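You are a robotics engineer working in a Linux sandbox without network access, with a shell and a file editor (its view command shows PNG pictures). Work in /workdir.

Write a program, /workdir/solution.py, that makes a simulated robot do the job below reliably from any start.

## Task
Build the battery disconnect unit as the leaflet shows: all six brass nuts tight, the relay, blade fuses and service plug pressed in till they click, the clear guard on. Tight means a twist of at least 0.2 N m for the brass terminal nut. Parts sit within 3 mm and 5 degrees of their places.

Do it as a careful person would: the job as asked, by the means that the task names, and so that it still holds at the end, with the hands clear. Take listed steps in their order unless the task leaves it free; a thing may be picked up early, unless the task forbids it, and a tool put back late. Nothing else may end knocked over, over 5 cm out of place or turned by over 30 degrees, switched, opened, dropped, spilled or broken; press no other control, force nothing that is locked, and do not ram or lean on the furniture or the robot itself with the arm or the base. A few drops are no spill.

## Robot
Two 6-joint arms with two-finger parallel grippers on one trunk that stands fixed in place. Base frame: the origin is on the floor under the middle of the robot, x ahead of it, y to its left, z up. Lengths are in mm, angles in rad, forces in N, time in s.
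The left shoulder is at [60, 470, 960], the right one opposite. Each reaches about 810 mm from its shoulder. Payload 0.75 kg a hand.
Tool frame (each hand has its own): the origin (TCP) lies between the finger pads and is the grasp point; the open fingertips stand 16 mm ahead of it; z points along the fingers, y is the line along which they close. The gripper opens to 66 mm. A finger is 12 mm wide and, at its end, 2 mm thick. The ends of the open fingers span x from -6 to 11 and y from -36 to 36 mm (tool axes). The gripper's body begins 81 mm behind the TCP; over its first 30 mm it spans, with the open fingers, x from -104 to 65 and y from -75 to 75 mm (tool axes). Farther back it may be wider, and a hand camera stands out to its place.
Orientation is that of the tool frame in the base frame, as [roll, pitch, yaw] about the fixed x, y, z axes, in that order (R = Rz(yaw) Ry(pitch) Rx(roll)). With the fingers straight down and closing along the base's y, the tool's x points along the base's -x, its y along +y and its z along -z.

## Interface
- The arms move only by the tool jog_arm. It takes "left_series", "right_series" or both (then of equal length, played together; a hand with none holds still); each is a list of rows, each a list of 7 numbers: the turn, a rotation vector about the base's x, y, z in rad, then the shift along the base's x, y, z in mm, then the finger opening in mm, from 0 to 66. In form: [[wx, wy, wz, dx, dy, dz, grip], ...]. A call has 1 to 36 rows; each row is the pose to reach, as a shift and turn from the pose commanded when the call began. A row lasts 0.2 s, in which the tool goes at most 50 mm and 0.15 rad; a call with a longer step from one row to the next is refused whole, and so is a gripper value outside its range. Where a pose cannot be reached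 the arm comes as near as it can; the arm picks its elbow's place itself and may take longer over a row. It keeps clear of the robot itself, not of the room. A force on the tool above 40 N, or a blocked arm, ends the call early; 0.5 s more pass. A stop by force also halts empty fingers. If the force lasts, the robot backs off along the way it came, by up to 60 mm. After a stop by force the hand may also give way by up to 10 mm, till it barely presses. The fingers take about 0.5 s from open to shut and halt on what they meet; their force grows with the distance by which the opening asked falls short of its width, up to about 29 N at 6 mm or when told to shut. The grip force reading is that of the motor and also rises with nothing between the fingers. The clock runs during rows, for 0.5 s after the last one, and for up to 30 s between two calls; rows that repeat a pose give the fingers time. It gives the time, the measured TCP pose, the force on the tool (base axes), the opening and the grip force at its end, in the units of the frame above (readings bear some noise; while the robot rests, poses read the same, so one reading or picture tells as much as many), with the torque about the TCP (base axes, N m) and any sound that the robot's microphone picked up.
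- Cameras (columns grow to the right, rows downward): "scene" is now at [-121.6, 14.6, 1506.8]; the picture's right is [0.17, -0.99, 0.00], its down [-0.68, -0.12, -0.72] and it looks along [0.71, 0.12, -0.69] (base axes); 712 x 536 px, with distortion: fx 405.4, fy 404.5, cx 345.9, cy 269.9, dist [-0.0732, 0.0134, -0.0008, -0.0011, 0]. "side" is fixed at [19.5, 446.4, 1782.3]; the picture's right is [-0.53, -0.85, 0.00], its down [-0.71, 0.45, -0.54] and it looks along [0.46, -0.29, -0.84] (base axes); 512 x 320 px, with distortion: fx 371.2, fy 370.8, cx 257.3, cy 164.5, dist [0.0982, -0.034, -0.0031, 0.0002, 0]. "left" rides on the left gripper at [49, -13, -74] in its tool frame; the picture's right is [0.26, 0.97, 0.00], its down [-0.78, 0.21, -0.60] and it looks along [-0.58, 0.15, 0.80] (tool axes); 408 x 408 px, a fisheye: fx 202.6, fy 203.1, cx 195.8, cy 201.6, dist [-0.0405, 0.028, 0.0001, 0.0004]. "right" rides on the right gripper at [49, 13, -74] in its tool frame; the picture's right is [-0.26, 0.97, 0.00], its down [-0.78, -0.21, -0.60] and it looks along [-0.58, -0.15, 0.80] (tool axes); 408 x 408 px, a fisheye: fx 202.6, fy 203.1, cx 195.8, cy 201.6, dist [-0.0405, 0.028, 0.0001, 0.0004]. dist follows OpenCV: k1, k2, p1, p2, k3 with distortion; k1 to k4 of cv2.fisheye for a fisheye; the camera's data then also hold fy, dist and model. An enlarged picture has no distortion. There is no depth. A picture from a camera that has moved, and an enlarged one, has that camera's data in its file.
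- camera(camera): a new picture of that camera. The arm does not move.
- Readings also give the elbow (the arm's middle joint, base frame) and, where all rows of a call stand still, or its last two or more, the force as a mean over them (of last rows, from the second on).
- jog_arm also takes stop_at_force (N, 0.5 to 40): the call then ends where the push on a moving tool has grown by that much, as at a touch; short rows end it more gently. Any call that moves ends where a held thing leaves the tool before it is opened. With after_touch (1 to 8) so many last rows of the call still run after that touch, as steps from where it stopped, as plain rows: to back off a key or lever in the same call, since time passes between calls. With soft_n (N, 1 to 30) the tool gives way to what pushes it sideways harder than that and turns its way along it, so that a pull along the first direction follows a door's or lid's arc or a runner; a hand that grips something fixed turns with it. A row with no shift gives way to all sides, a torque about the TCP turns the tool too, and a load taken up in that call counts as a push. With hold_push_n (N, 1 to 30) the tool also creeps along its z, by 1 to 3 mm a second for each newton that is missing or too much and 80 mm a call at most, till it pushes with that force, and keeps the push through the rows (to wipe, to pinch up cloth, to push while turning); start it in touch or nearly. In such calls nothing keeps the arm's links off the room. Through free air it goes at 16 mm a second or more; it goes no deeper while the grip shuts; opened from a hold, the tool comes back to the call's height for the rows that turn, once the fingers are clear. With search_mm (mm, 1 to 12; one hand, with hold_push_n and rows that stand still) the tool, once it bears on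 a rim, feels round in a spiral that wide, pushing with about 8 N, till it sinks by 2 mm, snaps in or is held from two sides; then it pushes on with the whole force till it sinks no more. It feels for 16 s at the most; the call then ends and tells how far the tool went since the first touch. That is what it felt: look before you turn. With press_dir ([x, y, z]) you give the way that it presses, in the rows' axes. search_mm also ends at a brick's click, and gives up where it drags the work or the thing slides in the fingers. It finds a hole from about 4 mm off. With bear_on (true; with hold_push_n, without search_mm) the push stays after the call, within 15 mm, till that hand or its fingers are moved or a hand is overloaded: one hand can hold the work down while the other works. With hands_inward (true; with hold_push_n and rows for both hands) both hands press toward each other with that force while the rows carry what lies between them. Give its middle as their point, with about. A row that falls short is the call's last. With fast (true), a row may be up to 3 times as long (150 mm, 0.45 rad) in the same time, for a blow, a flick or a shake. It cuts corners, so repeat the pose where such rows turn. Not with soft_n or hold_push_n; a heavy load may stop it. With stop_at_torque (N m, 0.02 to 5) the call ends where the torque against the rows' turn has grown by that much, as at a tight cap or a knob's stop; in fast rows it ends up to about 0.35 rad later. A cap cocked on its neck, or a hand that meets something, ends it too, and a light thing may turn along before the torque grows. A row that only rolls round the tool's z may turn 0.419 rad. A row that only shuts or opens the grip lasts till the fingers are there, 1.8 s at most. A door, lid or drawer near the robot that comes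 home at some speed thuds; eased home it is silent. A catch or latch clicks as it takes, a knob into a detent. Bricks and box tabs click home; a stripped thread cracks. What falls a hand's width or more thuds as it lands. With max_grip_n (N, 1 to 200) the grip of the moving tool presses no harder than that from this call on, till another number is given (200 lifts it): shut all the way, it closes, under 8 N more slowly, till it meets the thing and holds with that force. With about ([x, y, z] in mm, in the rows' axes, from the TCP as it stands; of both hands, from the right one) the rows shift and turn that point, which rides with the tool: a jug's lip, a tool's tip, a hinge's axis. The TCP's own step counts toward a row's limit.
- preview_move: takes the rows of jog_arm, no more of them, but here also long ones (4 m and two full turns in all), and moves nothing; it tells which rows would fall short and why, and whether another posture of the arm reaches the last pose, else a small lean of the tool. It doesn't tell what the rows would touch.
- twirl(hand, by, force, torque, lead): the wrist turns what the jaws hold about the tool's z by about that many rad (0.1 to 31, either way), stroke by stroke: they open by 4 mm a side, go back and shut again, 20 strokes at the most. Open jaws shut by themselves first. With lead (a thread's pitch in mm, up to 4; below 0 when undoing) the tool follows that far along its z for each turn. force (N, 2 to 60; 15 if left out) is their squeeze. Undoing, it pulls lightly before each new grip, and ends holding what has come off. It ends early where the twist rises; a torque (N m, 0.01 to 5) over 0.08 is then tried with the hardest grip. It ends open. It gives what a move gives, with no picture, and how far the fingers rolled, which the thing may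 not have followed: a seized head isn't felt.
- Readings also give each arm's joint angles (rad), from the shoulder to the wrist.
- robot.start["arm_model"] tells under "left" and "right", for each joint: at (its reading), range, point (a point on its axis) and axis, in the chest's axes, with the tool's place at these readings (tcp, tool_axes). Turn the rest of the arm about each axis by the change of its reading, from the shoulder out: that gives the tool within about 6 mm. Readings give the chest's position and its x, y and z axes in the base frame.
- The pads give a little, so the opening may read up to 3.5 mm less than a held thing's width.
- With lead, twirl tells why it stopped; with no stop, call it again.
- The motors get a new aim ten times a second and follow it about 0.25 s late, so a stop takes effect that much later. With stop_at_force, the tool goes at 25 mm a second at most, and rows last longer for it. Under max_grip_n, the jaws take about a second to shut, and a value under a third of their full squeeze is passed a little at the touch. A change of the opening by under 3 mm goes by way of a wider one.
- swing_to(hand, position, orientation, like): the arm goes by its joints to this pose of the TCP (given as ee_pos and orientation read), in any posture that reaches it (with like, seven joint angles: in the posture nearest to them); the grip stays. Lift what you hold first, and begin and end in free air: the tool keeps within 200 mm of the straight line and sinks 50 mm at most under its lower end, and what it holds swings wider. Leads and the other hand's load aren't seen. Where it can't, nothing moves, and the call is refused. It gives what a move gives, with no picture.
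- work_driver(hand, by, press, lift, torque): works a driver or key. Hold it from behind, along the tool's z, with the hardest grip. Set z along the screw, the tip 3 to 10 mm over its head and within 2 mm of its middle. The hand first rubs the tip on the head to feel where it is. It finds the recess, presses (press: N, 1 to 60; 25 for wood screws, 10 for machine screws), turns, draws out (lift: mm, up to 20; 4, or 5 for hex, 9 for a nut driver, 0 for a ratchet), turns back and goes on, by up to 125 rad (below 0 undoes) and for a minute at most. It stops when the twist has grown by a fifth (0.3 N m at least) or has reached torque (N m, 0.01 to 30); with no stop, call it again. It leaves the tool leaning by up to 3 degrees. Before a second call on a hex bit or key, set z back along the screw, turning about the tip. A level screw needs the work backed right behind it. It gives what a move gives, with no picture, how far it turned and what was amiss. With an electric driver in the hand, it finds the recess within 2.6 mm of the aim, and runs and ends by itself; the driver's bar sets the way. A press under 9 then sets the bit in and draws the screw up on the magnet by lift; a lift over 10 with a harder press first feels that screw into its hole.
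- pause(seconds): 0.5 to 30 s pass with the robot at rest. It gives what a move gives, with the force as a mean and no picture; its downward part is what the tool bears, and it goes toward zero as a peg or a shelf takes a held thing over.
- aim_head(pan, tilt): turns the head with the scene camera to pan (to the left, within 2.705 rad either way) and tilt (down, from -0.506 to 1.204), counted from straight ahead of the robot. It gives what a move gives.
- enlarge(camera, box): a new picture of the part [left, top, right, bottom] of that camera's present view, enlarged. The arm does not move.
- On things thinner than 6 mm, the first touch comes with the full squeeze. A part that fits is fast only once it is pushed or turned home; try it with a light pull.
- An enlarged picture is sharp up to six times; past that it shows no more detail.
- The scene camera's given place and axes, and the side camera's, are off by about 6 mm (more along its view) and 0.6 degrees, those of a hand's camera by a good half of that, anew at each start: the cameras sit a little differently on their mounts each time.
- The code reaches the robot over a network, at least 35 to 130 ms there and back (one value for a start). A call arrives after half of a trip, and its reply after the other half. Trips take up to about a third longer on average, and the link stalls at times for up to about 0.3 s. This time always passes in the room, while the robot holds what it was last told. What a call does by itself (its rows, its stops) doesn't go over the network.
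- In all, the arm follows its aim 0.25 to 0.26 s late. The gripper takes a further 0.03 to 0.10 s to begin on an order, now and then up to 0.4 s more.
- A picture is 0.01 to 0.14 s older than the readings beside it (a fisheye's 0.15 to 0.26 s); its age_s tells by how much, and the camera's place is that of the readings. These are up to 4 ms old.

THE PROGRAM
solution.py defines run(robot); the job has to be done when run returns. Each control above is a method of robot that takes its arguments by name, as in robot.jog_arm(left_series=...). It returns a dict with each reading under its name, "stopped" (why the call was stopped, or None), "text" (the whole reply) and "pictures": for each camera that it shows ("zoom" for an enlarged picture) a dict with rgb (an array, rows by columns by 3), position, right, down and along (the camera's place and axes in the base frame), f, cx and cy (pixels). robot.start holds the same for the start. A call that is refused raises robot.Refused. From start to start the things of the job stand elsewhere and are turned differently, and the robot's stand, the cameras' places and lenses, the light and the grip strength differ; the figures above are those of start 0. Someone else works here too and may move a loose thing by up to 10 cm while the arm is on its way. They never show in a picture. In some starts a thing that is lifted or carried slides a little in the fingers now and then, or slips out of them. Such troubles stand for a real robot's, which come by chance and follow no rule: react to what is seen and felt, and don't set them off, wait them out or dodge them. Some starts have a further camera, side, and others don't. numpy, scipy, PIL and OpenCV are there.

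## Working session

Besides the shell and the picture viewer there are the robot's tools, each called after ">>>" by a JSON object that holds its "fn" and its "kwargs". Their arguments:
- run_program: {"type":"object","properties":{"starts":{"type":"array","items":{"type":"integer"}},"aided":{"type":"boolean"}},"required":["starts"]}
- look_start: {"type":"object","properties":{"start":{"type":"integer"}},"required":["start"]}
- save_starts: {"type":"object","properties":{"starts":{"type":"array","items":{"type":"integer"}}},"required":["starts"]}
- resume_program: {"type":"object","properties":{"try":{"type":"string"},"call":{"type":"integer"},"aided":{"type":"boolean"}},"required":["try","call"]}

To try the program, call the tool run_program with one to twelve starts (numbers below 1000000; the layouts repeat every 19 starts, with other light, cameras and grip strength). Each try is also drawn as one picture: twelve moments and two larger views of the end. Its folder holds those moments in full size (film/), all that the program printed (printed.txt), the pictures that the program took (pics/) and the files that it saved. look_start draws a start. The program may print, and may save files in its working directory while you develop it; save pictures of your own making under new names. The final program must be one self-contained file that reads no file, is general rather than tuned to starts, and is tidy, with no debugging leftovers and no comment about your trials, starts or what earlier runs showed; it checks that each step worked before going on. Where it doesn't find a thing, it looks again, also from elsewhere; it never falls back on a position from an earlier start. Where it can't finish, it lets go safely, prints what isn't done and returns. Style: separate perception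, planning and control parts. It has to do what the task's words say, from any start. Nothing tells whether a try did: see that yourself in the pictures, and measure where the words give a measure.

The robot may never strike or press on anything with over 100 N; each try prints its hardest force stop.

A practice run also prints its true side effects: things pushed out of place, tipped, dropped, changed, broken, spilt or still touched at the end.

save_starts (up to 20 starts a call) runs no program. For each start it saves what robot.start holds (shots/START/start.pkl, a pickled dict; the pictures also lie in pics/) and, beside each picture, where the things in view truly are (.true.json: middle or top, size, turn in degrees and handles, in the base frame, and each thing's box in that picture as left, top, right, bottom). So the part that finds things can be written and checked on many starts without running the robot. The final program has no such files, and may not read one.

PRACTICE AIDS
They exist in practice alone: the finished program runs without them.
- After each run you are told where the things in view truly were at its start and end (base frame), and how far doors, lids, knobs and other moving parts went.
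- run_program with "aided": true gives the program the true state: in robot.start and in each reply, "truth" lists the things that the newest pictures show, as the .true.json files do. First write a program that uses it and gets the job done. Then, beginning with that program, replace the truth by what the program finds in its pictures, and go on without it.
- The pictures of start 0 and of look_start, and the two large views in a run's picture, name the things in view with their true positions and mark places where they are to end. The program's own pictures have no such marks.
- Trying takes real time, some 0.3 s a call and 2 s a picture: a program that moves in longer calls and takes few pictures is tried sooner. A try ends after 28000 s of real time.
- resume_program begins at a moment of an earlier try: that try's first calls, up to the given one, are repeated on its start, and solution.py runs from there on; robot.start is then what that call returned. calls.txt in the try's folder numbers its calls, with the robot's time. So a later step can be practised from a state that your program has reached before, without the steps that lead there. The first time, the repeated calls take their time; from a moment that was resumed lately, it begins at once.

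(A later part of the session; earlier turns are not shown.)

```bash
cd /workdir; cat src/i_planning.py
```

```text
from i_holds import *  # build: drop
from scipy.optimize import linear_sum_assignment  # build: import

# ----------------------------------------------------------------------------
# Planning: moves, regrasps and ways that keep clear of everything
# ----------------------------------------------------------------------------

# For each arm and hold: what it costs, how wide the fingers open for it, and the tool's pose.
Ways = namedtuple("Ways", "costs openings tools")
NO_PLAN = np.inf, None


def lies_in(thing, zone):
    return zone.shape.gap(apply(thing.pose, thing.shape.skin(5.0)), 1).min() < 0


class Planner:
    REGRASP = 3.0       # the cost of setting a thing down and taking it anew
    DEAR = 14.0         # a plan that costs more is worth a wider search

    def __init__(self, world, arms):
        self.world, self.arms = world, arms
        self.holds = functools.cache(Holds)

    def relief(self, without=(), more=()):
        return Relief(self.world.bodies(without) + self.world.furniture + list(more), self.world.bench_z)

    def _ways(self, kind, tools, relief, plays, lift=LIFT):
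        """The ways to bring a hand to these poses, one for each of a kind's holds. plays: how far off the fingers may stand."""
        holds, ways = self.holds(kind), Ways(*np.full((2, len(self.arms), len(tools)), np.inf), np.array([tools] * len(self.arms)))
        for arm, costs, openings in zip(self.arms, ways.costs, ways.openings):
            usable = from_above(tools, kind)
            costs[usable] = posture_cost(arm, tools[usable], lift, kind.weight) + holds.costs[usable] / 2
            usable = np.isfinite(costs)
            extra, openings[usable] = relief.access(arm, tools[usable], holds.widths[usable], holds.widest[usable], plays)
            costs[usable] += extra
        return ways

    def _starts(self, thing, relief, shunned, skewed):
        """The ways to take the thing where it lies, also askew if so told; those like a shunned attempt cost more."""
        holds = self.holds(thing.kind)
        best = self._ways(thing.kind, thing.pose @ holds.poses, relief, (6.0, 3.0))
        yaws = (0,) if thing.kind.level else (0, -15, 15, -30, 30)
        for yaw, lean in list(itertools.product(yaws, (0, -10, 10, -20, 20)))[1:] if skewed else ():
            ways = self._ways(thing.kind, askew(thing.pose @ holds.poses, yaw, lean), relief, (9.0, 6.0))
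            ways.costs[:] += 1 + math.hypot(yaw, lean) / 10
            better = ways.costs < best.costs
            better[better] = clear_of(thing.shape, inverse(thing.pose) @ ways.tools[better], np.maximum(ways.openings - 3, holds.widths + 2)[better])
            for old, new in zip(best, ways):
                old[better] = new[better]
        for tried in (tried for tried in shunned if tried.kind is thing.kind and norm(tried.spot - thing.middle()) < 15):
            a = self.arms.index(tried.arm)
            best.costs[a, np.einsum("ij,hij->h", tried.axes, best.tools[a, :, :3, :3]) > 2.85] += 4
        return best

    def ends(self, place, chassis, relief):
        """For each arm and hold: what it costs to put a thing into its place with the chassis at this pose, and by which of its turns."""
        goals = np.array([chassis @ place.pose @ make_pose(turn) for turn in place.kind.turns])
        costs = np.array([self._ways(place.kind, T @ self.holds(place.kind).poses, relief, (3.0,), place.depth + 15).costs for T in goals])
        return 1.3 * costs.min(0), goals[costs.argmin(0)]

    def _at_rest(self, kind, R):
        """For each arm and hold: about what it costs on the bare bench, when a thing lies turned by R."""
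        holds, costs = self.holds(kind), np.full((len(self.arms), len(self.holds(kind).poses)), np.inf)
        tools = shift(500, 0, self.world.bench_z) @ self._lying(kind, R) @ holds.poses
        usable, bare = from_above(tools, kind), Relief([], self.world.bench_z)
        for arm, row in zip(self.arms, costs):
            row[usable] = holds.costs[usable] / 2 + bare.access(arm, tools[usable], holds.widths[usable], holds.widest[usable], (4.5,))[0]
        return costs, slant_cost(tools)

    def _with_regrasp(self, kind, ends):
        """The costs of ends, where the same arm may set the thing down once more on the way."""
        options = [ends]
        for R in RESTS[kind]:
            there = sum(self._at_rest(kind, R))
            options.append(there + (there + ends).min(1, keepdims=True) + self.REGRASP + 1)
        return np.min(options, 0)

    def _move(self, thing, starts, way, goal, final):
        holds, (a, h) = self.holds(thing.kind), np.unravel_index(way, starts.costs.shape)
        return Move(thing, self.arms[a], inverse(thing.pose) @ starts.tools[a, h], holds.poses[h], holds.widths[h], starts.openings[a, h], goal, final)

    def _chain(self, thing, place, shunned, ignored=()):
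        """The cost of the cheapest chain of moves that takes the thing to its place, and the first of them."""
        relief = self.relief([thing, *ignored])
        ends, goals = self.ends(place, self.world.chassis.pose, relief)
        for skewed in (False, True):
            starts = self._starts(thing, relief, shunned, skewed)
            direct = starts.costs + ends
            best = direct.min(), self._move(thing, starts, direct.argmin(), goals.reshape(-1, 4, 4)[direct.argmin()], True)
            for regrasps in (1, 2):
                if best[0] > regrasps * (self.REGRASP + 2):
                    onward = ends if regrasps == 1 else self._with_regrasp(thing.kind, ends)
                    cost, move = self._to_rest(thing, starts, onward, bound=best[0] - self.REGRASP)
                    best = (cost + self.REGRASP, move) if move else best
            if best[0] < self.DEAR:
                break
        return best if best[0] < np.inf else NO_PLAN

    def next_move(self, thing, place, shunned=()):
        """The next move toward having the thing in its place, which may be to take another one out of the way; or None."""
        cost, move = self._chain(thing, place, shunned)
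        self.cost = cost  # build: drop
        if cost > self.DEAR:
            centres = np.array([thing.middle(), apply(self.world.chassis.pose @ place.pose, thing.shape.middle)])
            apart = {other: np.linalg.norm(centres - other.middle(), axis=1).min() for other in self.world.things if other is not thing and not other.place}
            near = sorted((other for other in apart if apart[other] < 170 + other.shape.radius), key=apart.get)
            for count in range(1, len(near) + 1):
                if self._chain(thing, place, shunned, near[:count])[0] < cost - 2 * self.REGRASP:
                    return self.aside(near[count - 1], [self._zone(centre, 320) for centre in centres], shunned) or move
        return move or self.aside(thing, (), shunned)

    def _zone(self, centre, width):
        return Body(Shape([drum(*centre[:2], span(self.world.bench_z, 2 * FLOOR), width, "clear")]), np.eye(4))

    def aside(self, thing, keep_off, shunned, onward=None):
        """A move that sets the thing down somewhere else with room, or None."""
        relief, best = self.relief([thing]), NO_PLAN
        for skewed in (False, True):
            if best[0] > self.DEAR:
                best = self._to_rest(thing, self._starts(thing, relief, shunned, skewed), onward, keep_off)
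        return best[1]

    def _to_rest(self, thing, starts, onward, keep_off=(), bound=np.inf):
        """The cost of the cheapest move, under bound, that sets the thing down, and that move. onward: what it then costs to go on with each arm and hold."""
        relief, best = self.relief([thing] * (onward is not None), keep_off), NO_PLAN
        for rank, R in enumerate(self._faces(thing)):
            cost, way, rest = self._by_rest(thing, R, relief, starts.costs + 0.5 * (rank > 0), onward, min(bound, best[0]))
            if rest is not None:
                best = cost, self._move(thing, starts, way, rest, False)
        return best

    def putting_costs(self, arm, poses, anyhow=False):
        """What it costs the arm to put what it holds, as it holds it, at each of these poses; anyhow: only how far it is from being able to."""
        tools = poses @ inverse(arm.held.grasp)
        gaps = self.relief([arm.held.thing]).hand_gap(arm, shift(z=2) @ tools, arm.width() + 7, 1.0)
        if anyhow:
            return -np.minimum(joint_slack(arm.model.solve(tools)), 0.3) - gaps / 20
        return posture_cost(arm, tools, 20, arm.held.thing.kind.weight) + np.where(gaps > -2, 1 - gaps, np.inf)

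    def goal_as_held(self, arm, place, anyhow=False):
        """The least cost of putting the held thing into its place, and the pose on the chassis that has it."""
        goals = np.array([place.pose @ make_pose(turn) for turn in place.kind.turns])
        costs = self.putting_costs(arm, self.world.chassis.pose @ goals, anyhow)
        return costs.min(), goals[costs.argmin()]

    def put_away(self, arm, keep_off=()):
        """A pose in which the arm can set down what it holds, or None."""
        thing, best = arm.held.thing, NO_PLAN
        for R in self._faces(thing):
            poses, costs = self._rests(thing, R, self.relief([thing], keep_off), [[arm]])
            costs += self.putting_costs(arm, poses)
            if costs.min(initial=np.inf) < best[0]:
                best = costs.min(), poses[costs.argmin()]
        return best[1]

    def off_the_ground(self, thing, tool, opening):
        """The tool's pose at a thing, raised a little if the fingertips would else touch something."""
        poses = np.array([shift(z=z) @ tool for z in np.arange(0, 3.1, 0.5)])
        gaps = self.relief([thing]).finger_gap(poses, opening, 0.7)
        return poses[np.argmax(gaps > gaps.max() - 0.05)]

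    def allotment(self, chassis):
        """Which loose thing goes to which empty place, by the places' names, so that the ways are short. One that lies on the chassis goes first."""
        filled, result = [thing.place.name for thing in self.world.things if thing.place], {}
        for kind in PARTS:
            places = [place for place in PLACES if place.kind is kind and place.name not in filled]
            things = [thing for thing in self.world.of_kind(kind) if not thing.place]
            places = places[:len(things)]
            costs = np.array([norm(thing.middle() - (chassis @ place.pose)[:3, 3]) ** 2 - 1e7 * (place is places[0] and self.world.over_chassis(thing))
                              for place in places for thing in things])
            result.update({places[p].name: things[t] for p, t in zip(*linear_sum_assignment(costs.reshape(len(places), len(things))))})
        return result

    @staticmethod
    def _faces(thing):
        """The ways in which the thing can lie, the nearest to its present one first."""
        faces = sorted(RESTS[thing.kind], key=lambda R: -R[2] @ thing.pose[2, :3])
        return faces if not faces or faces[0][2] @ thing.pose[2, :3] > 0.8 else [levelled(thing.pose[:3, :3])] + faces

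    @staticmethod
    def _lying(kind, R):
        """The pose in which a thing turned by R rests on the origin."""
        return make_pose(R, -np.r_[(R @ kind.shape.middle)[:2], (kind.shape.hull @ R[2]).min()])

    def _rests(self, thing, R, relief, reachers, most=900):
        """Poses in which the thing, turned by R and any yaw, would lie level and clear, and their costs. reachers: lists of arms, of which one each should be near."""
        spots = apply(self.world.bench, np.stack(np.meshgrid(np.arange(-540, 541, 20.0), np.arange(-180, 201, 20.0), [0.0]), -1).reshape(-1, 3))
        spots[:, 2], room = self.world.ground(spots), relief.room(spots)
        costs = np.maximum(0, 50 - room) / 30 + np.linalg.norm(spots - thing.middle(), axis=1) / 600 + 0.5 * ~self.world.on_bench(spots, 50)
        far = sum(np.maximum(0, np.min([np.linalg.norm((spots - arm.chain.shoulder)[:, :2], axis=1) for arm in arms], 0) - 500) for arms in reachers)
        chosen = np.array([k for k in np.argsort(costs + far / 60) if room[k] > 18], int)
        turned = np.array([self._lying(thing.kind, rot_z(a * DEG) @ R) for a in range(0, 360, 15)])
        outline = spread(turned, thing.shape.skin(max(6.0, thing.shape.radius / 10)))
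        feet = outline[:, outline[0, :, 2] < MAT + 3]
        poses, pose_costs = [], []
        for k in chosen:
            clear = (relief.grown[8].ravel()[relief.cells(outline + spots[k])] < spots[k, 2] + np.maximum(1, outline[..., 2] - 8)).all(1)
            borne = (relief.grown[0].ravel()[relief.cells(1.15 * feet + spots[k])] > spots[k, 2] - 1) & self.world.on_bench(feet + spots[k], 12)
            poses += list(shift(*spots[k]) @ turned[clear & borne.all(1)])
            pose_costs += [costs[k]] * (len(poses) - len(pose_costs))
            if len(poses) > most:
                break
        return np.array(poses).reshape(-1, 4, 4), np.array(pose_costs)

    def _by_rest(self, thing, R, relief, first, last, bound):
        """The cheapest rest, under bound, at which a hold of those in first gives way to one in last: its cost, that first hold, and its pose."""
        kind, holds, best = thing.kind, self.holds(thing.kind), (bound, None, None)
        (plain, slant), stages = self._at_rest(kind, R), []
        for ways in (first,) if last is None else (first, last):
            options = []
            for arm, costs in zip(self.arms, ways + plain):
                order = [h for h in np.argsort(costs + slant)[:70] if costs[h] + slant[h] < bound]
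                options += [(arm, holds.poses[order], costs[order])] if order else []
            if not options:
                return best
            stages.append(options)
        poses, costs = self._rests(thing, R, relief, [[arm for arm, _, _ in options] for options in stages])
        hopes = costs + sum(np.min([(posture_cost(arm, poses[:, None] @ grasps, LIFT, kind.weight) + own).min(1) for arm, grasps, own in options], 0) for options in stages)
        for k in np.argsort(hopes)[:30]:
            if hopes[k] < best[0] - 0.15:
                there = self._ways(kind, poses[k] @ holds.poses, relief, (4.5,)).costs
                cost = costs[k] + (first + there).min() + (0 if last is None else (last + there).min())
                if cost < best[0]:
                    best = cost, (first + there).argmin(), poses[k]
        return best

    def chassis_goal(self):
        """Where the arms reach all of the chassis: drawn up to the bench's front edge."""
        corners = apply(inverse(self.world.bench), self.world.chassis.corners())
        return shift(*self.world.bench[:3, 1] * (BENCH_Y[0] - corners[:, 1].min())) @ self.world.chassis.pose

    def foreseen(self, chassis, places):
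        """The relief of the bare bench with the chassis at this pose and these places filled."""
        bodies = [Body(CHASSIS.shape, chassis)] + [Body(place.kind.shape, chassis @ place.pose) for place in places]
        return Relief(bodies + self.world.trays + self.world.furniture, self.world.bench_z)

    def staging_move(self, thing, ends, lane, shunned=()):
        """Before the chassis fills the lane, the one place that both arms reach well: a move that takes the thing
        out of the lane, or over to the arm that has to fit it. None if there is no need or no way."""
        onward = self._with_regrasp(thing.kind, ends)
        if lies_in(thing, lane):
            return self.aside(thing, [lane], shunned, onward) or self.aside(thing, [lane], shunned)
        near, fitting = self._starts(thing, self.relief([thing]), (), False).costs.min(1), ends.min(1)
        near = near if near.min() < np.inf else np.array([norm(thing.middle() - arm.chain.shoulder) / 10 for arm in self.arms])
        if (near + fitting).min() > near.min() + fitting.min() + 4.5:
            onward[fitting.argmax()] = np.inf
            return self.aside(thing, (), shunned, onward)
        return None

    def lane(self, goal):
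        """The room that the chassis needs on its way to goal."""
        corners = np.vstack([apply(T, CHASSIS.shape.hull * (1.06, 1.06, 1)) for T in (self.world.chassis.pose, goal)])
        outline = cv2.boxPoints(cv2.minAreaRect(corners[:, :2].astype(np.float32)))
        return Body(Shape([Piece([(*xy, self.world.bench_z + z) for xy in outline for z in (-5, FLOOR)], "clear")]), np.eye(4))

    def tow_holds(self, goal, ignored=()):
        """The cheapest poses in which the two hands hold a post each, well apart, and can draw the chassis to goal: their cost, and the two."""
        chassis, options, passed = self.world.chassis, [], self.relief([self.world.chassis, *ignored])
        way = np.array([shift(*step) for step in np.linspace(0, (goal - chassis.pose)[:3, 3], 10)])
        others = [piece for piece in chassis.shape.pieces if piece.points[:, 2].max() < 45 and piece.points[:, 2].min() < FLOOR + 1]
        turns = np.array([rot_z(yaw * DEG) @ rot_y(tilt * DEG) @ rot_x(math.pi) for yaw in range(0, 360, 10) for tilt in range(-45, 46, 5)])
        posts = [Body(Shape([drum(x, y, (FLOOR, STUD_TOP[0]), 24.3, "white")]), chassis.pose) for x in POST_X for y in POST_Y]
        for post in posts:
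            relief, centre = Relief([Body(Shape(others), chassis.pose)] + [p for p in posts if p is not post], self.world.bench_z), post.middle()
            tools = np.array([make_pose(R, centre - 3 * UP - R @ PINCH) for R in turns])
            row = []
            for arm in self.arms:
                costs = posture_cost(arm, tools) + posture_cost(arm, way[-1] @ tools)
                costs += (np.maximum(0, 1.6 - arm.model.solve(tools)[:, 2]) / 0.25) ** 2 + np.where(relief.hand_gap(arm, tools, 36, 3.0) > 2, 0, np.inf)
                gaps = passed.hand_gap(arm, way[:, None] @ tools[costs < np.inf], 36, 10.0).min(0)
                costs[costs < np.inf] += np.where(gaps > 4, (10 - gaps) / 6, np.inf)
                row.append((costs.min(), tools[costs.argmin()], centre))
            options.append(row)
        pairs = [(left[0] + right[0] + max(0, 180 - (left[2] - right[2])[1]) / 30, [left[1], right[1]])
                 for (left, _), (_, right) in itertools.permutations(options, 2) if (left[2] - right[2])[1] > 55]
        return min(pairs, key=lambda pair: pair[0])

    def clearing_move(self, goal, shunned):
        """A move that takes a thing out of the way of the hands that draw the chassis to goal. None if there is no need or no way."""
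        cost, near = self.tow_holds(goal)[0], sorted(self.world.things, key=lambda thing: norm(thing.middle() - goal[:3, 3]))
        for count in range(1, len(near) + 1) if cost > self.DEAR else ():
            if self.tow_holds(goal, near[:count])[0] < cost - 2 * self.REGRASP:
                return self.aside(near[count - 1], [self._zone(goal[:3, 3], 540)], shunned)
        return None

    def strokes(self, nut, centre):
        """The best way to turn a nut whose place is at this point: the arm, and the tool's poses through a stroke, about the point."""
        relief, best, yaws = self.relief([nut]), (np.inf, None, None), np.array([make_pose(rot_z(a * DEG)) for a in np.arange(0, -720, -STROKE_STEP)])
        for arm, tilt in itertools.product(self.arms, np.array([0, 10, -10, 17, -17, 24, -24, 31, -31, 38, -38, 45, -45]) * DEG):
            R = rot_y(tilt) @ rot_x(math.pi)
            poses = yaws @ make_pose(R, (0, 0, 12) - R @ PINCH)
            q, high = (arm.model.solve(shift(*centre + z * UP) @ poses) for z in (0, 12))
            usable = (np.minimum(joint_slack(q), joint_slack(high)) > 0.03) & (high[:, 2] > 0.8)
            usable[1:] &= np.abs(np.diff(q[:, 5])) < 1
            usable[usable] = relief.hand_gap(arm, shift(*centre) @ poses[usable] @ shift(PINCH[0] * (tilt == 0)), NUT_OPENING, 3.0) > 0.4
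            for first, last in np.flatnonzero(np.diff(np.r_[False, usable, False])).reshape(-1, 2):
                cost = (10 / max(last - first - 1, 0.1) + (0.4 if tilt == 0 else 1)) * (1 + tilt ** 2)
                if last - first > 2 and cost < best[0]:
                    best = cost, arm, poses[first:last]
        if best[1] is None:
            raise Trouble("no arm has room to turn the nut")
        return best[1:]

    @staticmethod
    def lifted(arm, q, height, drawn_in=0):
        """A posture like q with the tool at least so high, and drawn in toward the shoulder by so much, or as the arm's length needs."""
        T = arm.model.pose(q)
        inward = unit((arm.chain.shoulder - T[:3, 3]) * (1, 1, 0))
        for pull in range(drawn_in, 200, 10):
            result = arm.model.solve(shift(*pull * inward + max(0, height - T[2, 3]) * UP) @ T)
            if joint_slack(result) > min(0.02, joint_slack(q) - 0.01) and result[2] > BENT and abs(result[5] - q[5]) < 1:
                return result
        return q

    def route(self, arm, goal, opening, held=None):
        """Joint waypoints from where the arm is to the posture goal, as low as is clear."""
        start, relief, best = arm.joints(), self.relief(held[:1] if held else ()), (-np.inf, None)
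        lowest = max(arm.model.pose(q)[2, 3] for q in (start, goal))
        for rise, pull in [(None, 0)] + sorted(itertools.product((0, 30, 60, 100, 150, 210), (0, 60, 120)), key=sum):
            ups = [self.lifted(arm, q, lowest + rise, by) for q, by in ((start, 0), (start, pull), (goal, pull), (goal, 0)) if rise is not None]
            samples, way = [start], [0.0]
            for corner in ups + [goal]:
                step = arm.chain.jacobian((samples[-1] + corner) / 2) @ (corner - samples[-1])
                length = norm(step[:3]) + 100 * norm(step[3:])
                count = math.ceil(length / 10)
                samples += list(np.linspace(samples[-1], corner, count + 1)[1:])
                way += list(np.linspace(way[-1], way[-1] + length, count + 1)[1:])
            tools, way = np.array([arm.model.pose(q) for q in samples]), np.array(way)
            gaps = relief.hand_gap(arm, tools, opening, 14.0)
            if held:
                gaps = np.minimum(gaps, relief.gap(tools @ held[1], held[0].shape.skin(6.0), 14.0))
            spare = (gaps - np.minimum(12.0, np.minimum(gaps[0] - 3 + way / 12, gaps[-1] - 3 + (way[-1] - way) / 12))).min()
            best = max(best, (spare, samples[1:] or [goal]), key=lambda option: option[0])
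            if spare >= 0:
                break
        if best[0] < -9:
            raise Trouble(f"no clear way for the {arm.side} arm")
        return best[1]

    def lookouts(self, arm, target, count=60):
        """Postures, well clear of everything, from which the hand's camera sees a point."""
        random, tools = np.random.default_rng(0), []
        for _ in range(3000):
            point = target + (random.uniform(-220, 20), -arm.chain.sign * random.uniform(-60, 260), random.uniform(100, 150))
            heading = math.atan2(*(point - arm.chain.shoulder)[1::-1]) + random.uniform(-0.9, 0.9)
            T = make_pose(tool_axes(random.uniform(0, 0.9), heading, random.uniform(-math.pi, math.pi)), point)
            tools += [T] * bool(unit(apply(inverse(T @ arm.model.mount()), target))[2] > 0.85)
        tools = np.array(tools)
        q = arm.model.solve(tools)
        return list(q[(joint_slack(q) > 0.08) & (q[:, 2] > BENT - 0.1) & (self.relief().hand_gap(arm, tools, WIDEST, 36.0) > 30)][:count])
```

```bash
cd /workdir; cat runs/047_start112/printed.txt | cut -c1-220 | head -80; ls runs/047_start112 runs/047_start117 | head -120
```

```text
[51 80s c27 f0] calibrated 9 [1.53 0.58 0.34 0.95 0.47 0.44 0.5  0.49 0.39]
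[79 134s c30 f0] calibrated 9 [0.88 0.12 0.27 0.33 0.23 0.32 0.12 0.25 0.11]
[80 138s c30 f0] == chassis
[82 147s c33 f1] take nut right off 0.9 1.2 tilt 22 up 0.0
   at grasp [-0.1   0.15 -0.56 -0.1   0.24 -0.13] width 26.1 26.8 19.8
   held q 0.68 [-1.5   0.02  0.52  0.57 -1.76  0.26]
   held q 0.67 [-0.17  0.02  0.14 -0.47 -0.37  0.06]
   left q 0.66 [ 0.31  0.35  0.23 -0.01 -0.08 -0.09]
[99 182s c35 f5] take resistor right off 0.2 0.6 tilt 7 up 0.0
   at grasp [-0.16 -0.66 -0.69 -0.14  0.08 -0.17] width 15.0 15.8 19.9
Trouble: the resistor slipped from the right hand.
[102 188s c35 f5] trouble
   chassis q 0.61 [-0.13  0.12 -0.01]
   shows resistor 0.42
[131 223s c43 f9] take green blade fuse right off 0.5 0.7 tilt 4 up 0.0
   at grasp [-0.83  0.23 -0.92 -0.04  0.05  0.28] width 28.5 28.7 20.0
   held q 0.48 [-0.8  -0.35  1.18  1.1   0.79  0.74]
   held q 0.48 [-0.06  0.3  -0.78 -0.64 -1.63 -0.65]
   left q 0.56 [-0.29  0.54 -2.02  1.31  2.62  0.13]
[147 255s c50 f13] take nut left off 0.6 0.4 tilt 22 up 0.0
   at grasp [ 0.12 -0.33 -0.15 -0.08 -0.06  0.13] width 25.1 26.8 19.6
   held q 0.70 [-0.3   0.04 -0.1   0.03 -0.73 -0.41]
   held q 0.73 [ 0.22  0.02 -0.   -0.03  0.8   0.03]
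   left q 0.71 [-0.28 -0.11  0.5  -0.31  0.57  0.08]
[162 294s c52 f17] take nut right off 1.3 1.2 tilt 23 up 0.0
   at grasp [-0.41 -0.62 -0.87 -0.11 -0.02  0.08] width 25.3 26.8 20.3
   held q 0.68 [-0.99  0.15 -0.5   0.22 -2.64  0.22]
   held q 0.59 [ 0.72  0.01  0.21  2.05  0.77 -4.97]
   left q 0.65 [ 0.05  0.29 -0.36 -0.57  0.22  3.96]
   shows resistor 0.41
   shows resistor 0.41
   shows resistor 0.41
   shows resistor 0.41
   shows resistor 0.41
   shows resistor 0.41
Trouble: the chassis is not yet within reach.
[290 327s c108 f26] trouble
   chassis q 0.60 [-0.01 -0.01 -0.  ]
   shows resistor 0.41
   shows resistor 0.41
   shows resistor 0.41
   shows resistor 0.41
   shows resistor 0.41
   shows resistor 0.41
   shows resistor 0.41
Trouble: the chassis is not yet within reach.
[424 327s c171 f34] trouble
   chassis q 0.60 [ 0. -0. -0.]
   shows resistor 0.41
   shows resistor 0.41
   shows resistor 0.42
   shows resistor 0.41
   shows resistor 0.41
   shows resistor 0.41
   shows resistor 0.41
Trouble: the chassis is not yet within reach.
[558 327s c234 f42] trouble
   chassis q 0.60 [-0.  0.  0.]
   shows resistor 0.41
   shows resistor 0.41
   shows resistor 0.41
   shows resistor 0.41
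   shows resistor 0.41
   shows resistor 0.41
   shows resistor 0.41
Trouble: the chassis is not yet within reach.
[692 327s c298 f50] trouble
   chassis q 0.60 [-0. -0. -0.]
   shows resistor 0.42
   shows resistor 0.41
   shows resistor 0.42
   shows resistor 0.42
   shows resistor 0.41
   shows resistor 0.41
   shows resistor 0.41
Trouble: the chassis is not yet within reach.
[826 327s c356 f58] trouble
   chassis q 0.60 [-0.  0. -0.]
   shows resistor 0.41
   shows resistor 0.41
runs/047_start112:
calls.txt
ck_0080_cal.pkl
f001_inspect.jpg
f002_refit.jpg
f003_refit.jpg
f004_refit.jpg
f005_inspect.jpg
f006_chassis.jpg
f007_stock.jpg
f008_stock.jpg
f009_inspect.jpg
f010_refit.jpg
f011_refit.jpg
f012_refit.jpg
f013_inspect.jpg
f014_refit.jpg
f015_refit.jpg
f016_refit.jpg
f017_inspect.jpg
f018_refit.jpg
f019_refit.jpg
f020_refit.jpg
f021_stock.jpg
f022_stock.jpg
f023_stock.jpg
f024_stock.jpg
f025_stock.jpg
f026_stock.jpg
f027_chassis.jpg
f028_stock.jpg
f029_stock.jpg
f030_stock.jpg
f031_stock.jpg
f032_stock.jpg
f033_stock.jpg
f034_stock.jpg
f035_chassis.jpg
f036_stock.jpg
f037_stock.jpg
f038_stock.jpg
f039_stock.jpg
f040_stock.jpg
f041_stock.jpg
f042_stock.jpg
f043_chassis.jpg
f044_stock.jpg
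f045_stock.jpg
f046_stock.jpg
f047_stock.jpg
f048_stock.jpg
f049_stock.jpg
f050_stock.jpg
f051_chassis.jpg
f052_stock.jpg
f053_stock.jpg
f054_stock.jpg
f055_stock.jpg
f056_stock.jpg
f057_stock.jpg
f058_stock.jpg
f059_chassis.jpg
f060_stock.jpg
f061_stock.jpg
f062_stock.jpg
f063_stock.jpg
f064_stock.jpg
f065_stock.jpg
f066_stock.jpg
f067_chassis.jpg
f068_stock.jpg
f069_stock.jpg
f070_stock.jpg
f071_stock.jpg
f072_stock.jpg
f073_stock.jpg
f074_stock.jpg
film
film.png
log.pkl
pics
printed.txt
solution.py

runs/047_start117:
calls.txt
ck_0076_cal.pkl
ck_0169_chassis.pkl
ck_0194_back_contactor.pkl
ck_0218_front_contactor.pkl
ck_0242_main_fuse.pkl
ck_0287_current_sensor.pkl
ck_0308_back_left_nut.pkl
ck_0419_back_left_nut_tight.pkl
f001_inspect.jpg
f002_refit.jpg
f003_refit.jpg
f004_refit.jpg
f005_inspect.jpg
f006_refit.jpg
f007_refit.jpg
f008_refit.jpg
f009_inspect.jpg
f010_refit.jpg
f011_refit.jpg
f012_refit.jpg
f013_inspect.jpg
f014_refit.jpg
f015_refit.jpg
f016_refit.jpg
f017_stock.jpg
f018_chassis.jpg
f019_chassis.jpg
f020_inspect.jpg
f021_refit.jpg
f022_refit.jpg
f023_seat.jpg
f024_refit.jpg
f025_chassis.jpg
f026_inspect.jpg
```

```bash
cd /workdir; grep -n "back left nut" runs/047_start117/printed.txt | head; sed -n '/== back left nut tight/,+60p' runs/047_start117/printed.txt | cut -c1-220; cat src/i_holds.py
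```

```text
87:[287 475s c67 f46] == back left nut
97:[308 509s c69 f52] seated back left nut True [-0.48 -0.49  8.29] lean 0.4 []
98:[308 509s c69 f52] == back left nut tight
119:Trouble: the back left nut did not get tight.
[308 509s c69 f52] == back left nut tight
   left q 0.63 [ 1.   -0.32  0.08 -0.87 -1.23 -0.68]
[312 522s c70 f53] strokes left 46 tilt 0 [0.58 0.06 8.28]
   stroke brisk 0 337/338 24.8 24.3 False [-14.5  15.1  -2.9] [ 0.23 -0.43 -1.46]
   stroke brisk 0 337/338 25.2 25.1 False [ 20.2 -19.8   0.3] [ 0.28 -0.57 -1.46]
   stroke brisk 0 337/338 25.0 24.7 False [ 8.8 -9.7 -0.3] [-0.05 -0.15  0.89]
   stroke brisk 0 337/338 25.1 24.3 False [ 4.3 -5.9  0.1] [ 1.04 -1.17  1.28]
   stroke brisk 0 337/338 26.0 26.0 False [-8.   8.4  0.3] [-0.86 -0.03 -0.98]
   stroke brisk 0 194/195 23.9 23.9 False [ 11.2 -12.1   5.8] [-1.46  2.33  1.52]
   ! 346 jog_arm None stopped in row 18 (left hand): the force on the tool passed its limit at 40 N (the readings are from after the stop); the commanded pose is now the measured one
   stroke plain 0 114/255 25.4 24.3 True [ 6.2 -6.7 -1.2] [-6.07  0.19  0.99]
   stroke wary 0 45/45 25.7 25.7 False [-0.3 -1.7  7.7] [-1.26 -1.09  0.51]
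   stroke plain 0 196/255 26.0 23.9 True [ 6.3 -7.   0.1] [-0.54 -1.12 -0.45]
   ! 360 jog_arm None stopped in row 21 (left hand): the arm was blocked (hand on something outside); the commanded pose is now the measured one
   ! 363 jog_arm None stopped in row 11 (left hand): the arm was blocked (hand on something outside); the commanded pose is now the measured one
   ! 368 jog_arm None stopped in row 23 (left hand): the arm was blocked (hand on something outside); the commanded pose is now the measured one
   ! 371 jog_arm None stopped in row 20 (left hand): the arm was blocked (hand on something outside); the commanded pose is now the measured one
   stroke wary 0 20/45 24.4 21.8 True [ 7.5 -7.8 -0.9] [ 2.47 -1.7  -0.65]
   miss glide back_off [-1.6   1.48 -4.45  0.45  0.32  0.24] q [ 0.81  0.88  0.81 -0.06  1.46  2.55] dq [ 0.71  1.32 12.32 -1.59 -4.12  5.03] way [-1. -1. -1.  1.  1. -1.] F [ 22.3 -24.   -0.9]
   left q 0.58 [ 1.26  9.82  2.62 -0.21  0.1  -8.68]
[385 698s c70 f54] screwed 6.9 turns 2 True [1.84 9.88 2.62]
Trouble: the back left nut did not get tight.
[385 698s c70 f54] trouble
   chassis q 0.08 [-0.62 -0.12 -0.63]
   shows nut 0.44
   left q 0.62 [-0.36  1.06 -2.03  1.02 -0.22  0.2 ]
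[404 722s c73 f57] strokes left 46 tilt 0 [ 1.48 10.94  0.59]
   stroke plain 0 16/255 25.9 23.9 True [ 8.9 -8.8 -0.1] [-0.48 -1.41  0.03]
   stroke wary 0 30/45 25.7 25.6 True [ 8.  -8.   0.2] [-0.73 -4.49 -0.03]
   left q 0.60 [-0.2  -0.55  0.58 -0.61  0.07 -0.72]
[419 742s c73 f58] screwed 0.8 turns 2 True [ 1.27 10.38  0.58]
[419 742s c73 f58] == back middle nut
   chassis q 0.08 [-0.5  -0.22 -0.73]
[420 742s c74 f59] plan 2.0 (True, 'left')
[423 746s c75 f60] take nut left off 1.1 1.5 tilt 30 up 0.0
   at grasp [ 0.58  0.03  0.77  0.09 -0.28 -0.01] width 25.0 26.8 30.9
   held q 0.65 [ 0.45 -0.31 -2.11  0.34 -0.78  0.71]
   held q 0.65 [-0.12 -0.08  0.01  0.22 -0.08  0.08]
   aim [ 0.51  1.76 -1.13  0.28  0.19  0.15] [ 0.47  1.7  -0.82]
   aim [-0.25 -1.22 -0.64  0.29  0.   -0.05] [ 0.24  0.61 -1.57]
   enter 0 9.8 [ 0.91  0.34  4.66  0.01  0.06 -0.17] [ 1.3 -0.3  4.7]
   left q 0.08 [ 1.23 -0.62 -0.58 -1.83 -2.73 -4.54]
[442 767s c76 f65] seated back middle nut False [1.29 1.33 4.44] lean 3.3 []
Trouble: the nut is not where it was left.
[442 767s c76 f65] trouble
   chassis q 0.08 [-0.61 -0.14 -0.6 ]
   shows nut 0.45
   shows nut 0.10
   gone: nut
   chassis q 0.08 [-0.58 -0.12 -0.6 ]
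[463 793s c86 f69] plan 4.2 (True, 'left')
[466 806s c87 f70] take nut left off 1.0 1.2 tilt 31 up 0.0
   at grasp [-0.31 -0.12 -0.5  -0.12 -0.01  0.26] width 25.1 26.8 30.5
   held q 0.65 [-0.3  -0.15  0.3   0.27  0.24 -0.57]
   held q 0.61 [-0.02  0.09 -0.03 -0.06 -0.36  0.24]
   aim [-0.31 -0.1   0.79  0.29  0.35 -0.05] [-0.18 -0.69  0.34]
   enter 0 9.8 [-0.36 -1.16  3.5  -0.13  0.35 -0.09] [-2.2  3.7  4.1]
   left q 0.10 [ 3.83 -0.67 -1.31 -3.27 -1.67 -0.41]
[482 826s c88 f74] seated back middle nut False [-0.35  2.61  1.79] lean 3.4 []
Trouble: the nut is not where it was left.
[482 826s c88 f74] trouble
from h_sight import *  # build: drop

# ----------------------------------------------------------------------------
# Planning: how each thing can be held, and where it belongs
# ----------------------------------------------------------------------------

PINCH = np.array([3.0, 0.0, 11.0])      # where the pads bear, in the tool frame
HOVER = 42.0                            # a hand comes to a hold, and leaves it, from so far back
LIFT = 30.0                             # a thing is lifted straight up by so much
SURE_LIFT = 13.8                        # with much more torque on it (N m), the shoulder no longer rises
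PITCH = 1.25                            # of the studs' thread
STROKE_STEP = 7.5                       # between the poses of a stroke (degrees)
BLADE = 7.9                             # how wide a fuse's blade is
NUT_OPENING = 34.0                      # how far the fingers open between two strokes

# room: how far off the open fingers may stand at the most.
Grip = namedtuple("Grip", "centre axis width cost room", defaults=[0.0, WIDEST])
# depth: how far the thing sinks in from where it first meets the chassis; sights: where it does so; entered: the depth that shows it is in.
Place = namedtuple("Place", "name kind pose depth sights entered clicks", defaults=[2.5, False])
# pick: the tool's pose in the thing's frame as the fingers shut; hold: the same once the thing has turned to the fingers.
Move = namedtuple("Move", "thing arm pick hold width opening goal final")
# A thing of this kind, at this spot, was to be taken by this arm with its tool's axes so.
Attempt = namedtuple("Attempt", "kind spot arm axes")


def around(axis, start, degrees):
    return [rot_exp(axis * a * DEG) @ start for a in degrees]


GRIPS = {
    CONTACTOR: [Grip((0, 0, 38), axis, 41.4, 2 * axis[0] ** 2) for axis in around(UP, Y_AXIS, (0, -18, 18, -34, 34))]
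    + [Grip((0, 0, z), axis, 41.4, cost) for axis in around(UP, Y_AXIS, range(0, 180, 15)) for z, cost in ((24, 2.0), (14, 4.0))],
    SENSOR: [Grip((0, 0, 2), Y_AXIS, 29.8), Grip((0, 0, 8), X_AXIS, 39.4, 0.8), Grip((0, 0, 0), UP, 22, 0.5)],
    MAIN_FUSE: [Grip((0, 0, 0), axis, 25.8) for axis in around(X_AXIS, Y_AXIS, range(0, 180, 12))] + [Grip((0, 0, z), X_AXIS, 51.6, 2.0) for z in (-11, 11)],
    NUT: [Grip((0, 0, 11.5), axis, 26.8) for axis in around(UP, X_AXIS, range(15, 180, 30))] + [Grip((0, 0, 8), UP, 16, 3.0)]
    + [Grip((0, 0, 7.5), axis, 26.8, 3.0) for axis in around(UP, X_AXIS, (15, 75, 135))],
    BARRIER: [Grip((x, 0, 55), Y_AXIS, 3, abs(x) / 12) for x in (0, -20, 20, -35, 35)],
    RELAY: [Grip((0, 0, 27), axis, 27.7) for axis in (X_AXIS, Y_AXIS)],
    RESISTOR: [Grip((0, 0, 11), Y_AXIS, 15.8), Grip((0, 0, 11), X_AXIS, 47.8, 0.3), Grip((0, 0, 8.9), UP, 17.8, 0.5)]
    + [Grip((0, y, z), X_AXIS, 47.8, 3.0) for y in (-5, 5) for z in (7, 9.5)],
    **{kind: [Grip((x, 0, 26), Y_AXIS, 28.7, abs(x) / 8) for x in (0, -2.4, 2.4, -4.4, 4.4)] + [Grip((0, 0, 27), X_AXIS, 7.2, 0.2)]
       + [Grip((x, y, 16.9), UP, 33.8, 3.0 + abs(y) / 4) for x in (-3.6, 3.6) for y in (0, -7, 7)]
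       + [Grip((x, 0, z), Y_AXIS, 28.7, 4.0) for x in (-4.4, 4.4) for z in (14, 33)]
       + [Grip((x, y, 1.5), Y_AXIS, BLADE, 14.0, 3.0) for x in (-4.4, 4.4) for y in (-6.85, 6.85)] for kind in BLADE_FUSES},
    GUARD: [Grip((x, 0, 86), Y_AXIS, 16, abs(x) / 20) for x in (0, -14, 14)],
    PLUG: [Grip((0, 0, 48), X_AXIS, 13.8), Grip((0, 0, 48), Y_AXIS, 39.5), Grip((0, 0, 28), Y_AXIS, 47.6, 0.6), Grip((0, 0, 29), X_AXIS, 23.7, 0.3)],
}

RESTS = {
    CONTACTOR: UPRIGHT + ON_SIDE, SENSOR: UPRIGHT + ON_SIDE, NUT: UPRIGHT + ON_SIDE, BARRIER: [], RELAY: ON_FACE + ON_SIDE, RESISTOR: UPRIGHT + ON_SIDE,
    MAIN_FUSE: [rot_x(a * DEG) for a in range(0, 360, 60)], PLUG: UPRIGHT + ON_FACE, GUARD: UPRIGHT, **{kind: ON_FACE for kind in BLADE_FUSES},
}

BAR_ENDS = np.array([(-47.5, 0, 0), (47.5, 0, 0)])
BARS = [Place("back contactor", CONTACTOR, shift(47.5, POST_Y[1], FLOOR), 15.2, BAR_ENDS + 45 * UP),
        Place("front contactor", CONTACTOR, shift(47.5, POST_Y[0], FLOOR), 15.2, BAR_ENDS + 45 * UP),
        Place("main fuse", MAIN_FUSE, shift(-47.5, POST_Y[1], 64.5), 12.2, BAR_ENDS),
        Place("current sensor", SENSOR, shift(-47.5, POST_Y[0], 68.3), 12.2, BAR_ENDS - 4 * UP)]
NUTS = [Place(f"{row} {column} nut", NUT, shift(x, y, top - 8.9), 9.8, [6 * UP], 1.3)
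        for row, y in zip(("back", "front"), POST_Y[::-1]) for column, x, top in zip(("left", "middle", "right"), POST_X, STUD_TOP)]
PLATE = Place("barrier plate", BARRIER, shift(0, 36, FLOOR), 25.6, [(-108, 0, 0), (108, 0, 0)])
SMALL_PARTS = [Place("relay", RELAY, shift(-26, SOCKET_Y, 20.7), 10.8, [4 * UP], clicks=True),
               Place("resistor", RESISTOR, shift(-92.1, SOCKET_Y, FLOOR), 10.4, [(-30, 0, 0), (30, 0, 0)])]
SMALL_PARTS += [Place(kind.name, kind, shift(x, SOCKET_Y, 19.5), 12, [4 * UP], clicks=True) for kind, x in zip(BLADE_FUSES, FUSE_X.values())]
COVER = Place("guard", GUARD, shift(0, 36, FLOOR), 9.8, [(x, y, 10) for x in (-127, 127) for y in (-67, 67)])
SERVICE = Place("service plug", PLUG, shift(108, SOCKET_Y, 19.5), 16, [6 * UP], clicks=True)
PLACES = [*BARS, *NUTS, PLATE, *SMALL_PARTS, COVER, SERVICE]

PALM_POINTS = {side: shape.skin(12.0) for side, shape in PALM_SHAPES.items()}
FINGER_POINTS = FINGER_SHAPES[1].skin(5.0)
FINGER_MARGINS = (16 - FINGER_POINTS[:, 2]) / 45


def spread(poses, points):
    """The points as each of the poses carries them."""
    return np.asarray(points, np.float32) @ poses[..., :3, :3].swapaxes(-1, -2).astype(np.float32) + poses[..., None, :3, 3].astype(np.float32)


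def finger_frames(tools, openings):
    """The frames in which FINGER_POINTS give the two fingers of each tool."""
    frames = np.array([tools, tools * (1, -1, 1, 1)])
    frames[..., 3] += frames[..., 1] * np.asarray(openings)[..., None] / 2
    return frames


def backed(tools, by=HOVER):
    """Poses of the tool, drawn back along its fingers."""
    return tools @ shift(z=-by)


def clear_of(shape, tools, openings):
    """For each pose of the tool in a shape's frame: whether the hand keeps out of the shape."""
    parts = [*spread(finger_frames(tools, openings), FINGER_POINTS), *(spread(tools, points) for points in PALM_POINTS.values())]
    return np.array([shape.gap(points, 1.0).min() > 0 for points in np.concatenate(parts, 1)], bool)


def askew(tools, yaw, lean):
    """Poses of the tool, turned about their pinch: about the upright, and so that one finger goes lower than the other."""
    axes, result = unit(np.cross(tools[:, :3, 1], UP)), tools.copy()
    result[:, :3, :3] = rot_z(yaw * DEG) @ Rotation.from_rotvec(axes * lean * DEG).as_matrix() @ tools[:, :3, :3]
    result[:, :3, 3] += (tools - result)[:, :3, :3] @ PINCH + 0.1 * abs(lean) * UP
    return result


class Holds:
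    """The ways to hold a kind of thing: poses of the tool in the thing's frame, with the width between the fingers and a cost."""

    def __init__(self, kind):
        holds = []
        for grip in GRIPS[kind]:
            start = -UP if abs(grip.axis[2]) < 1e-6 else X_AXIS
            for z, y in itertools.product(around(grip.axis, start, np.arange(0, 360, 7.5)), (grip.axis, -grip.axis)):
                R = np.c_[np.cross(y, z), y, z]
                holds.append((make_pose(R, grip.centre - R @ PINCH), grip.width, grip.cost, min(WIDEST, grip.width + 2 * grip.room)))
        poses, widths, costs, widest = (np.array(column) for column in zip(*holds))
        clear = clear_of(kind.shape, poses, widths + 2)
        self.poses, self.widths, self.costs, self.widest = poses[clear], widths[clear], costs[clear], widest[clear]


def from_above(tools, kind):
    """Which poses of the tool point downward enough, with the fingers side by side. For a heavy thing it may lie flatter, which spares the shoulder."""
    return (tools[..., 2, 2] < -math.cos((76 if kind is CONTACTOR else 56) * DEG)) & (np.abs(tools[..., 2, 1]) < math.sin(33 * DEG))


def slant_cost(tools):
    return (np.arccos(np.clip(-tools[..., 2, 2], -1, 1)) / (42 * DEG)) ** 2 + (tools[..., 2, 1] / 0.33) ** 2


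def posture_cost(arm, tools, lift=LIFT, weight=0.0):
    """How awkward it is for the arm to hold its tool at these poses; inf where it can't, or can't lift it from there."""
    q = arm.model.solve(tools)
    slack = np.minimum(joint_slack(q), joint_slack(arm.model.solve(shift(z=lift) @ tools)))
    stretch = (np.maximum(0, BENT + 0.25 - q[..., 2]) / 0.3) ** 2 + weight * (np.maximum(0, BENT + 0.1 - q[..., 2]) / 0.3) ** 2
    stretch += (np.maximum(0, shoulder_load(q, weight) - SURE_LIFT) / 0.2) ** 2
    cost = slant_cost(tools) + 1.2 * np.exp(-np.abs(slack) / 0.05) + stretch
    return np.where(slack > 0.012, cost, np.inf)


class Relief:
    """The height of what stands on the bench, in cells of 1 mm, and the same grown sideways: it tells how far points keep from it."""

    CORNER, SIZE = np.array([150, -780], np.float32), (720, 1560)
    RADII = (0, 1, 2, 3, 5, 8, 14, 24, 40)

    def __init__(self, bodies, bench_z):
        height = np.full(self.SIZE[::-1], bench_z, np.float32)
        pieces = [apply(body.pose, piece.points) for body in bodies for piece in body.shape.pieces if piece.face is None]
        for points in sorted(pieces, key=lambda points: points[:, 2].max()):
            outline = cv2.convexHull(np.round(16 * (points[:, :2] - self.CORNER)).astype(np.int32))
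            cv2.fillConvexPoly(height, outline, points[:, 2].max(), shift=4)
        self.grown = {0: height}
        for radius in range(1, self.RADII[-1] + 1):
            height = cv2.dilate(height, cv2.getStructuringElement(cv2.MORPH_CROSS if radius % 2 else cv2.MORPH_RECT, (3, 3)))
            if radius in self.RADII:
                self.grown[radius] = height

    def cells(self, points):
        x, y = (np.clip(points[..., k] - self.CORNER[k] + 0.5, 0, self.SIZE[k] - 1).astype(np.int32) for k in (0, 1))
        return y * self.SIZE[0] + x

    def gap(self, poses, points, limit, margins=0.0):
        """For each pose: the least gap, less its margin, of the points that it carries; up to limit, and below 0 for a touch."""
        least = []
        for some in np.array_split(poses.reshape(-1, 4, 4), poses.size // 8000 + 1):
            carried = spread(some, points)
            cells, z = self.cells(carried).ravel(), carried[..., 2].ravel()
            gaps, near = np.full(len(z), -np.inf, np.float32), slice(None)
            for radius in self.RADII[min(np.searchsorted(self.RADII, limit + np.max(margins)), len(self.RADII) - 1)::-1]:
                gaps[near] = np.maximum(gaps[near], np.minimum(radius, z[near] - self.grown[radius].ravel()[cells[near]]))
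                near = np.arange(len(z))[near][gaps[near] < radius]
            least.append((gaps.reshape(len(some), len(points)) - margins).min(1, initial=limit))
        return np.concatenate(least).reshape(poses.shape[:-2])

    def palm_gap(self, arm, tools, limit):
        return self.gap(tools, PALM_POINTS[arm.side], limit, 4.0)

    def finger_gap(self, tools, openings, limit):
        return self.gap(finger_frames(tools, openings), FINGER_POINTS, limit, FINGER_MARGINS).min(0)

    def hand_gap(self, arm, tools, openings, limit):
        return np.minimum(self.palm_gap(arm, tools, limit), self.finger_gap(tools, openings, limit))

    def access(self, arm, tools, widths, widest, plays):
        """What it costs to bring open fingers to these poses, inf where there is no room, and how wide they then open."""
        tools = shift(z=1.2) @ tools
        palm = np.minimum(self.palm_gap(arm, tools, 3.0), self.palm_gap(arm, backed(tools), 3.0))
        costs, openings = [], np.array([np.minimum(widest, widths + 2 * play) for play in plays])
        shut = self.finger_gap(tools, widths + 3, 0.0) > -1.0
        for play, opening in zip(plays, openings):
            gap = np.minimum(palm, self.finger_gap(tools, opening, 3.0))
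            costs.append(np.where(shut & (gap > 0.4), 0.3 * (3 - gap) + 0.1 * (plays[0] - play), np.inf))
        return np.min(costs, 0), np.choose(np.argmin(costs, 0), openings)

    def room(self, points):
        """How far points lie from any thing or step of the ground."""
        level = self.grown[0]
        free = (self.grown[1] < level + 1) & (level < level.min() + MAT + 1)
        return cv2.distanceTransform(free.astype(np.uint8), cv2.DIST_L2, 3).ravel()[self.cells(points)]
```

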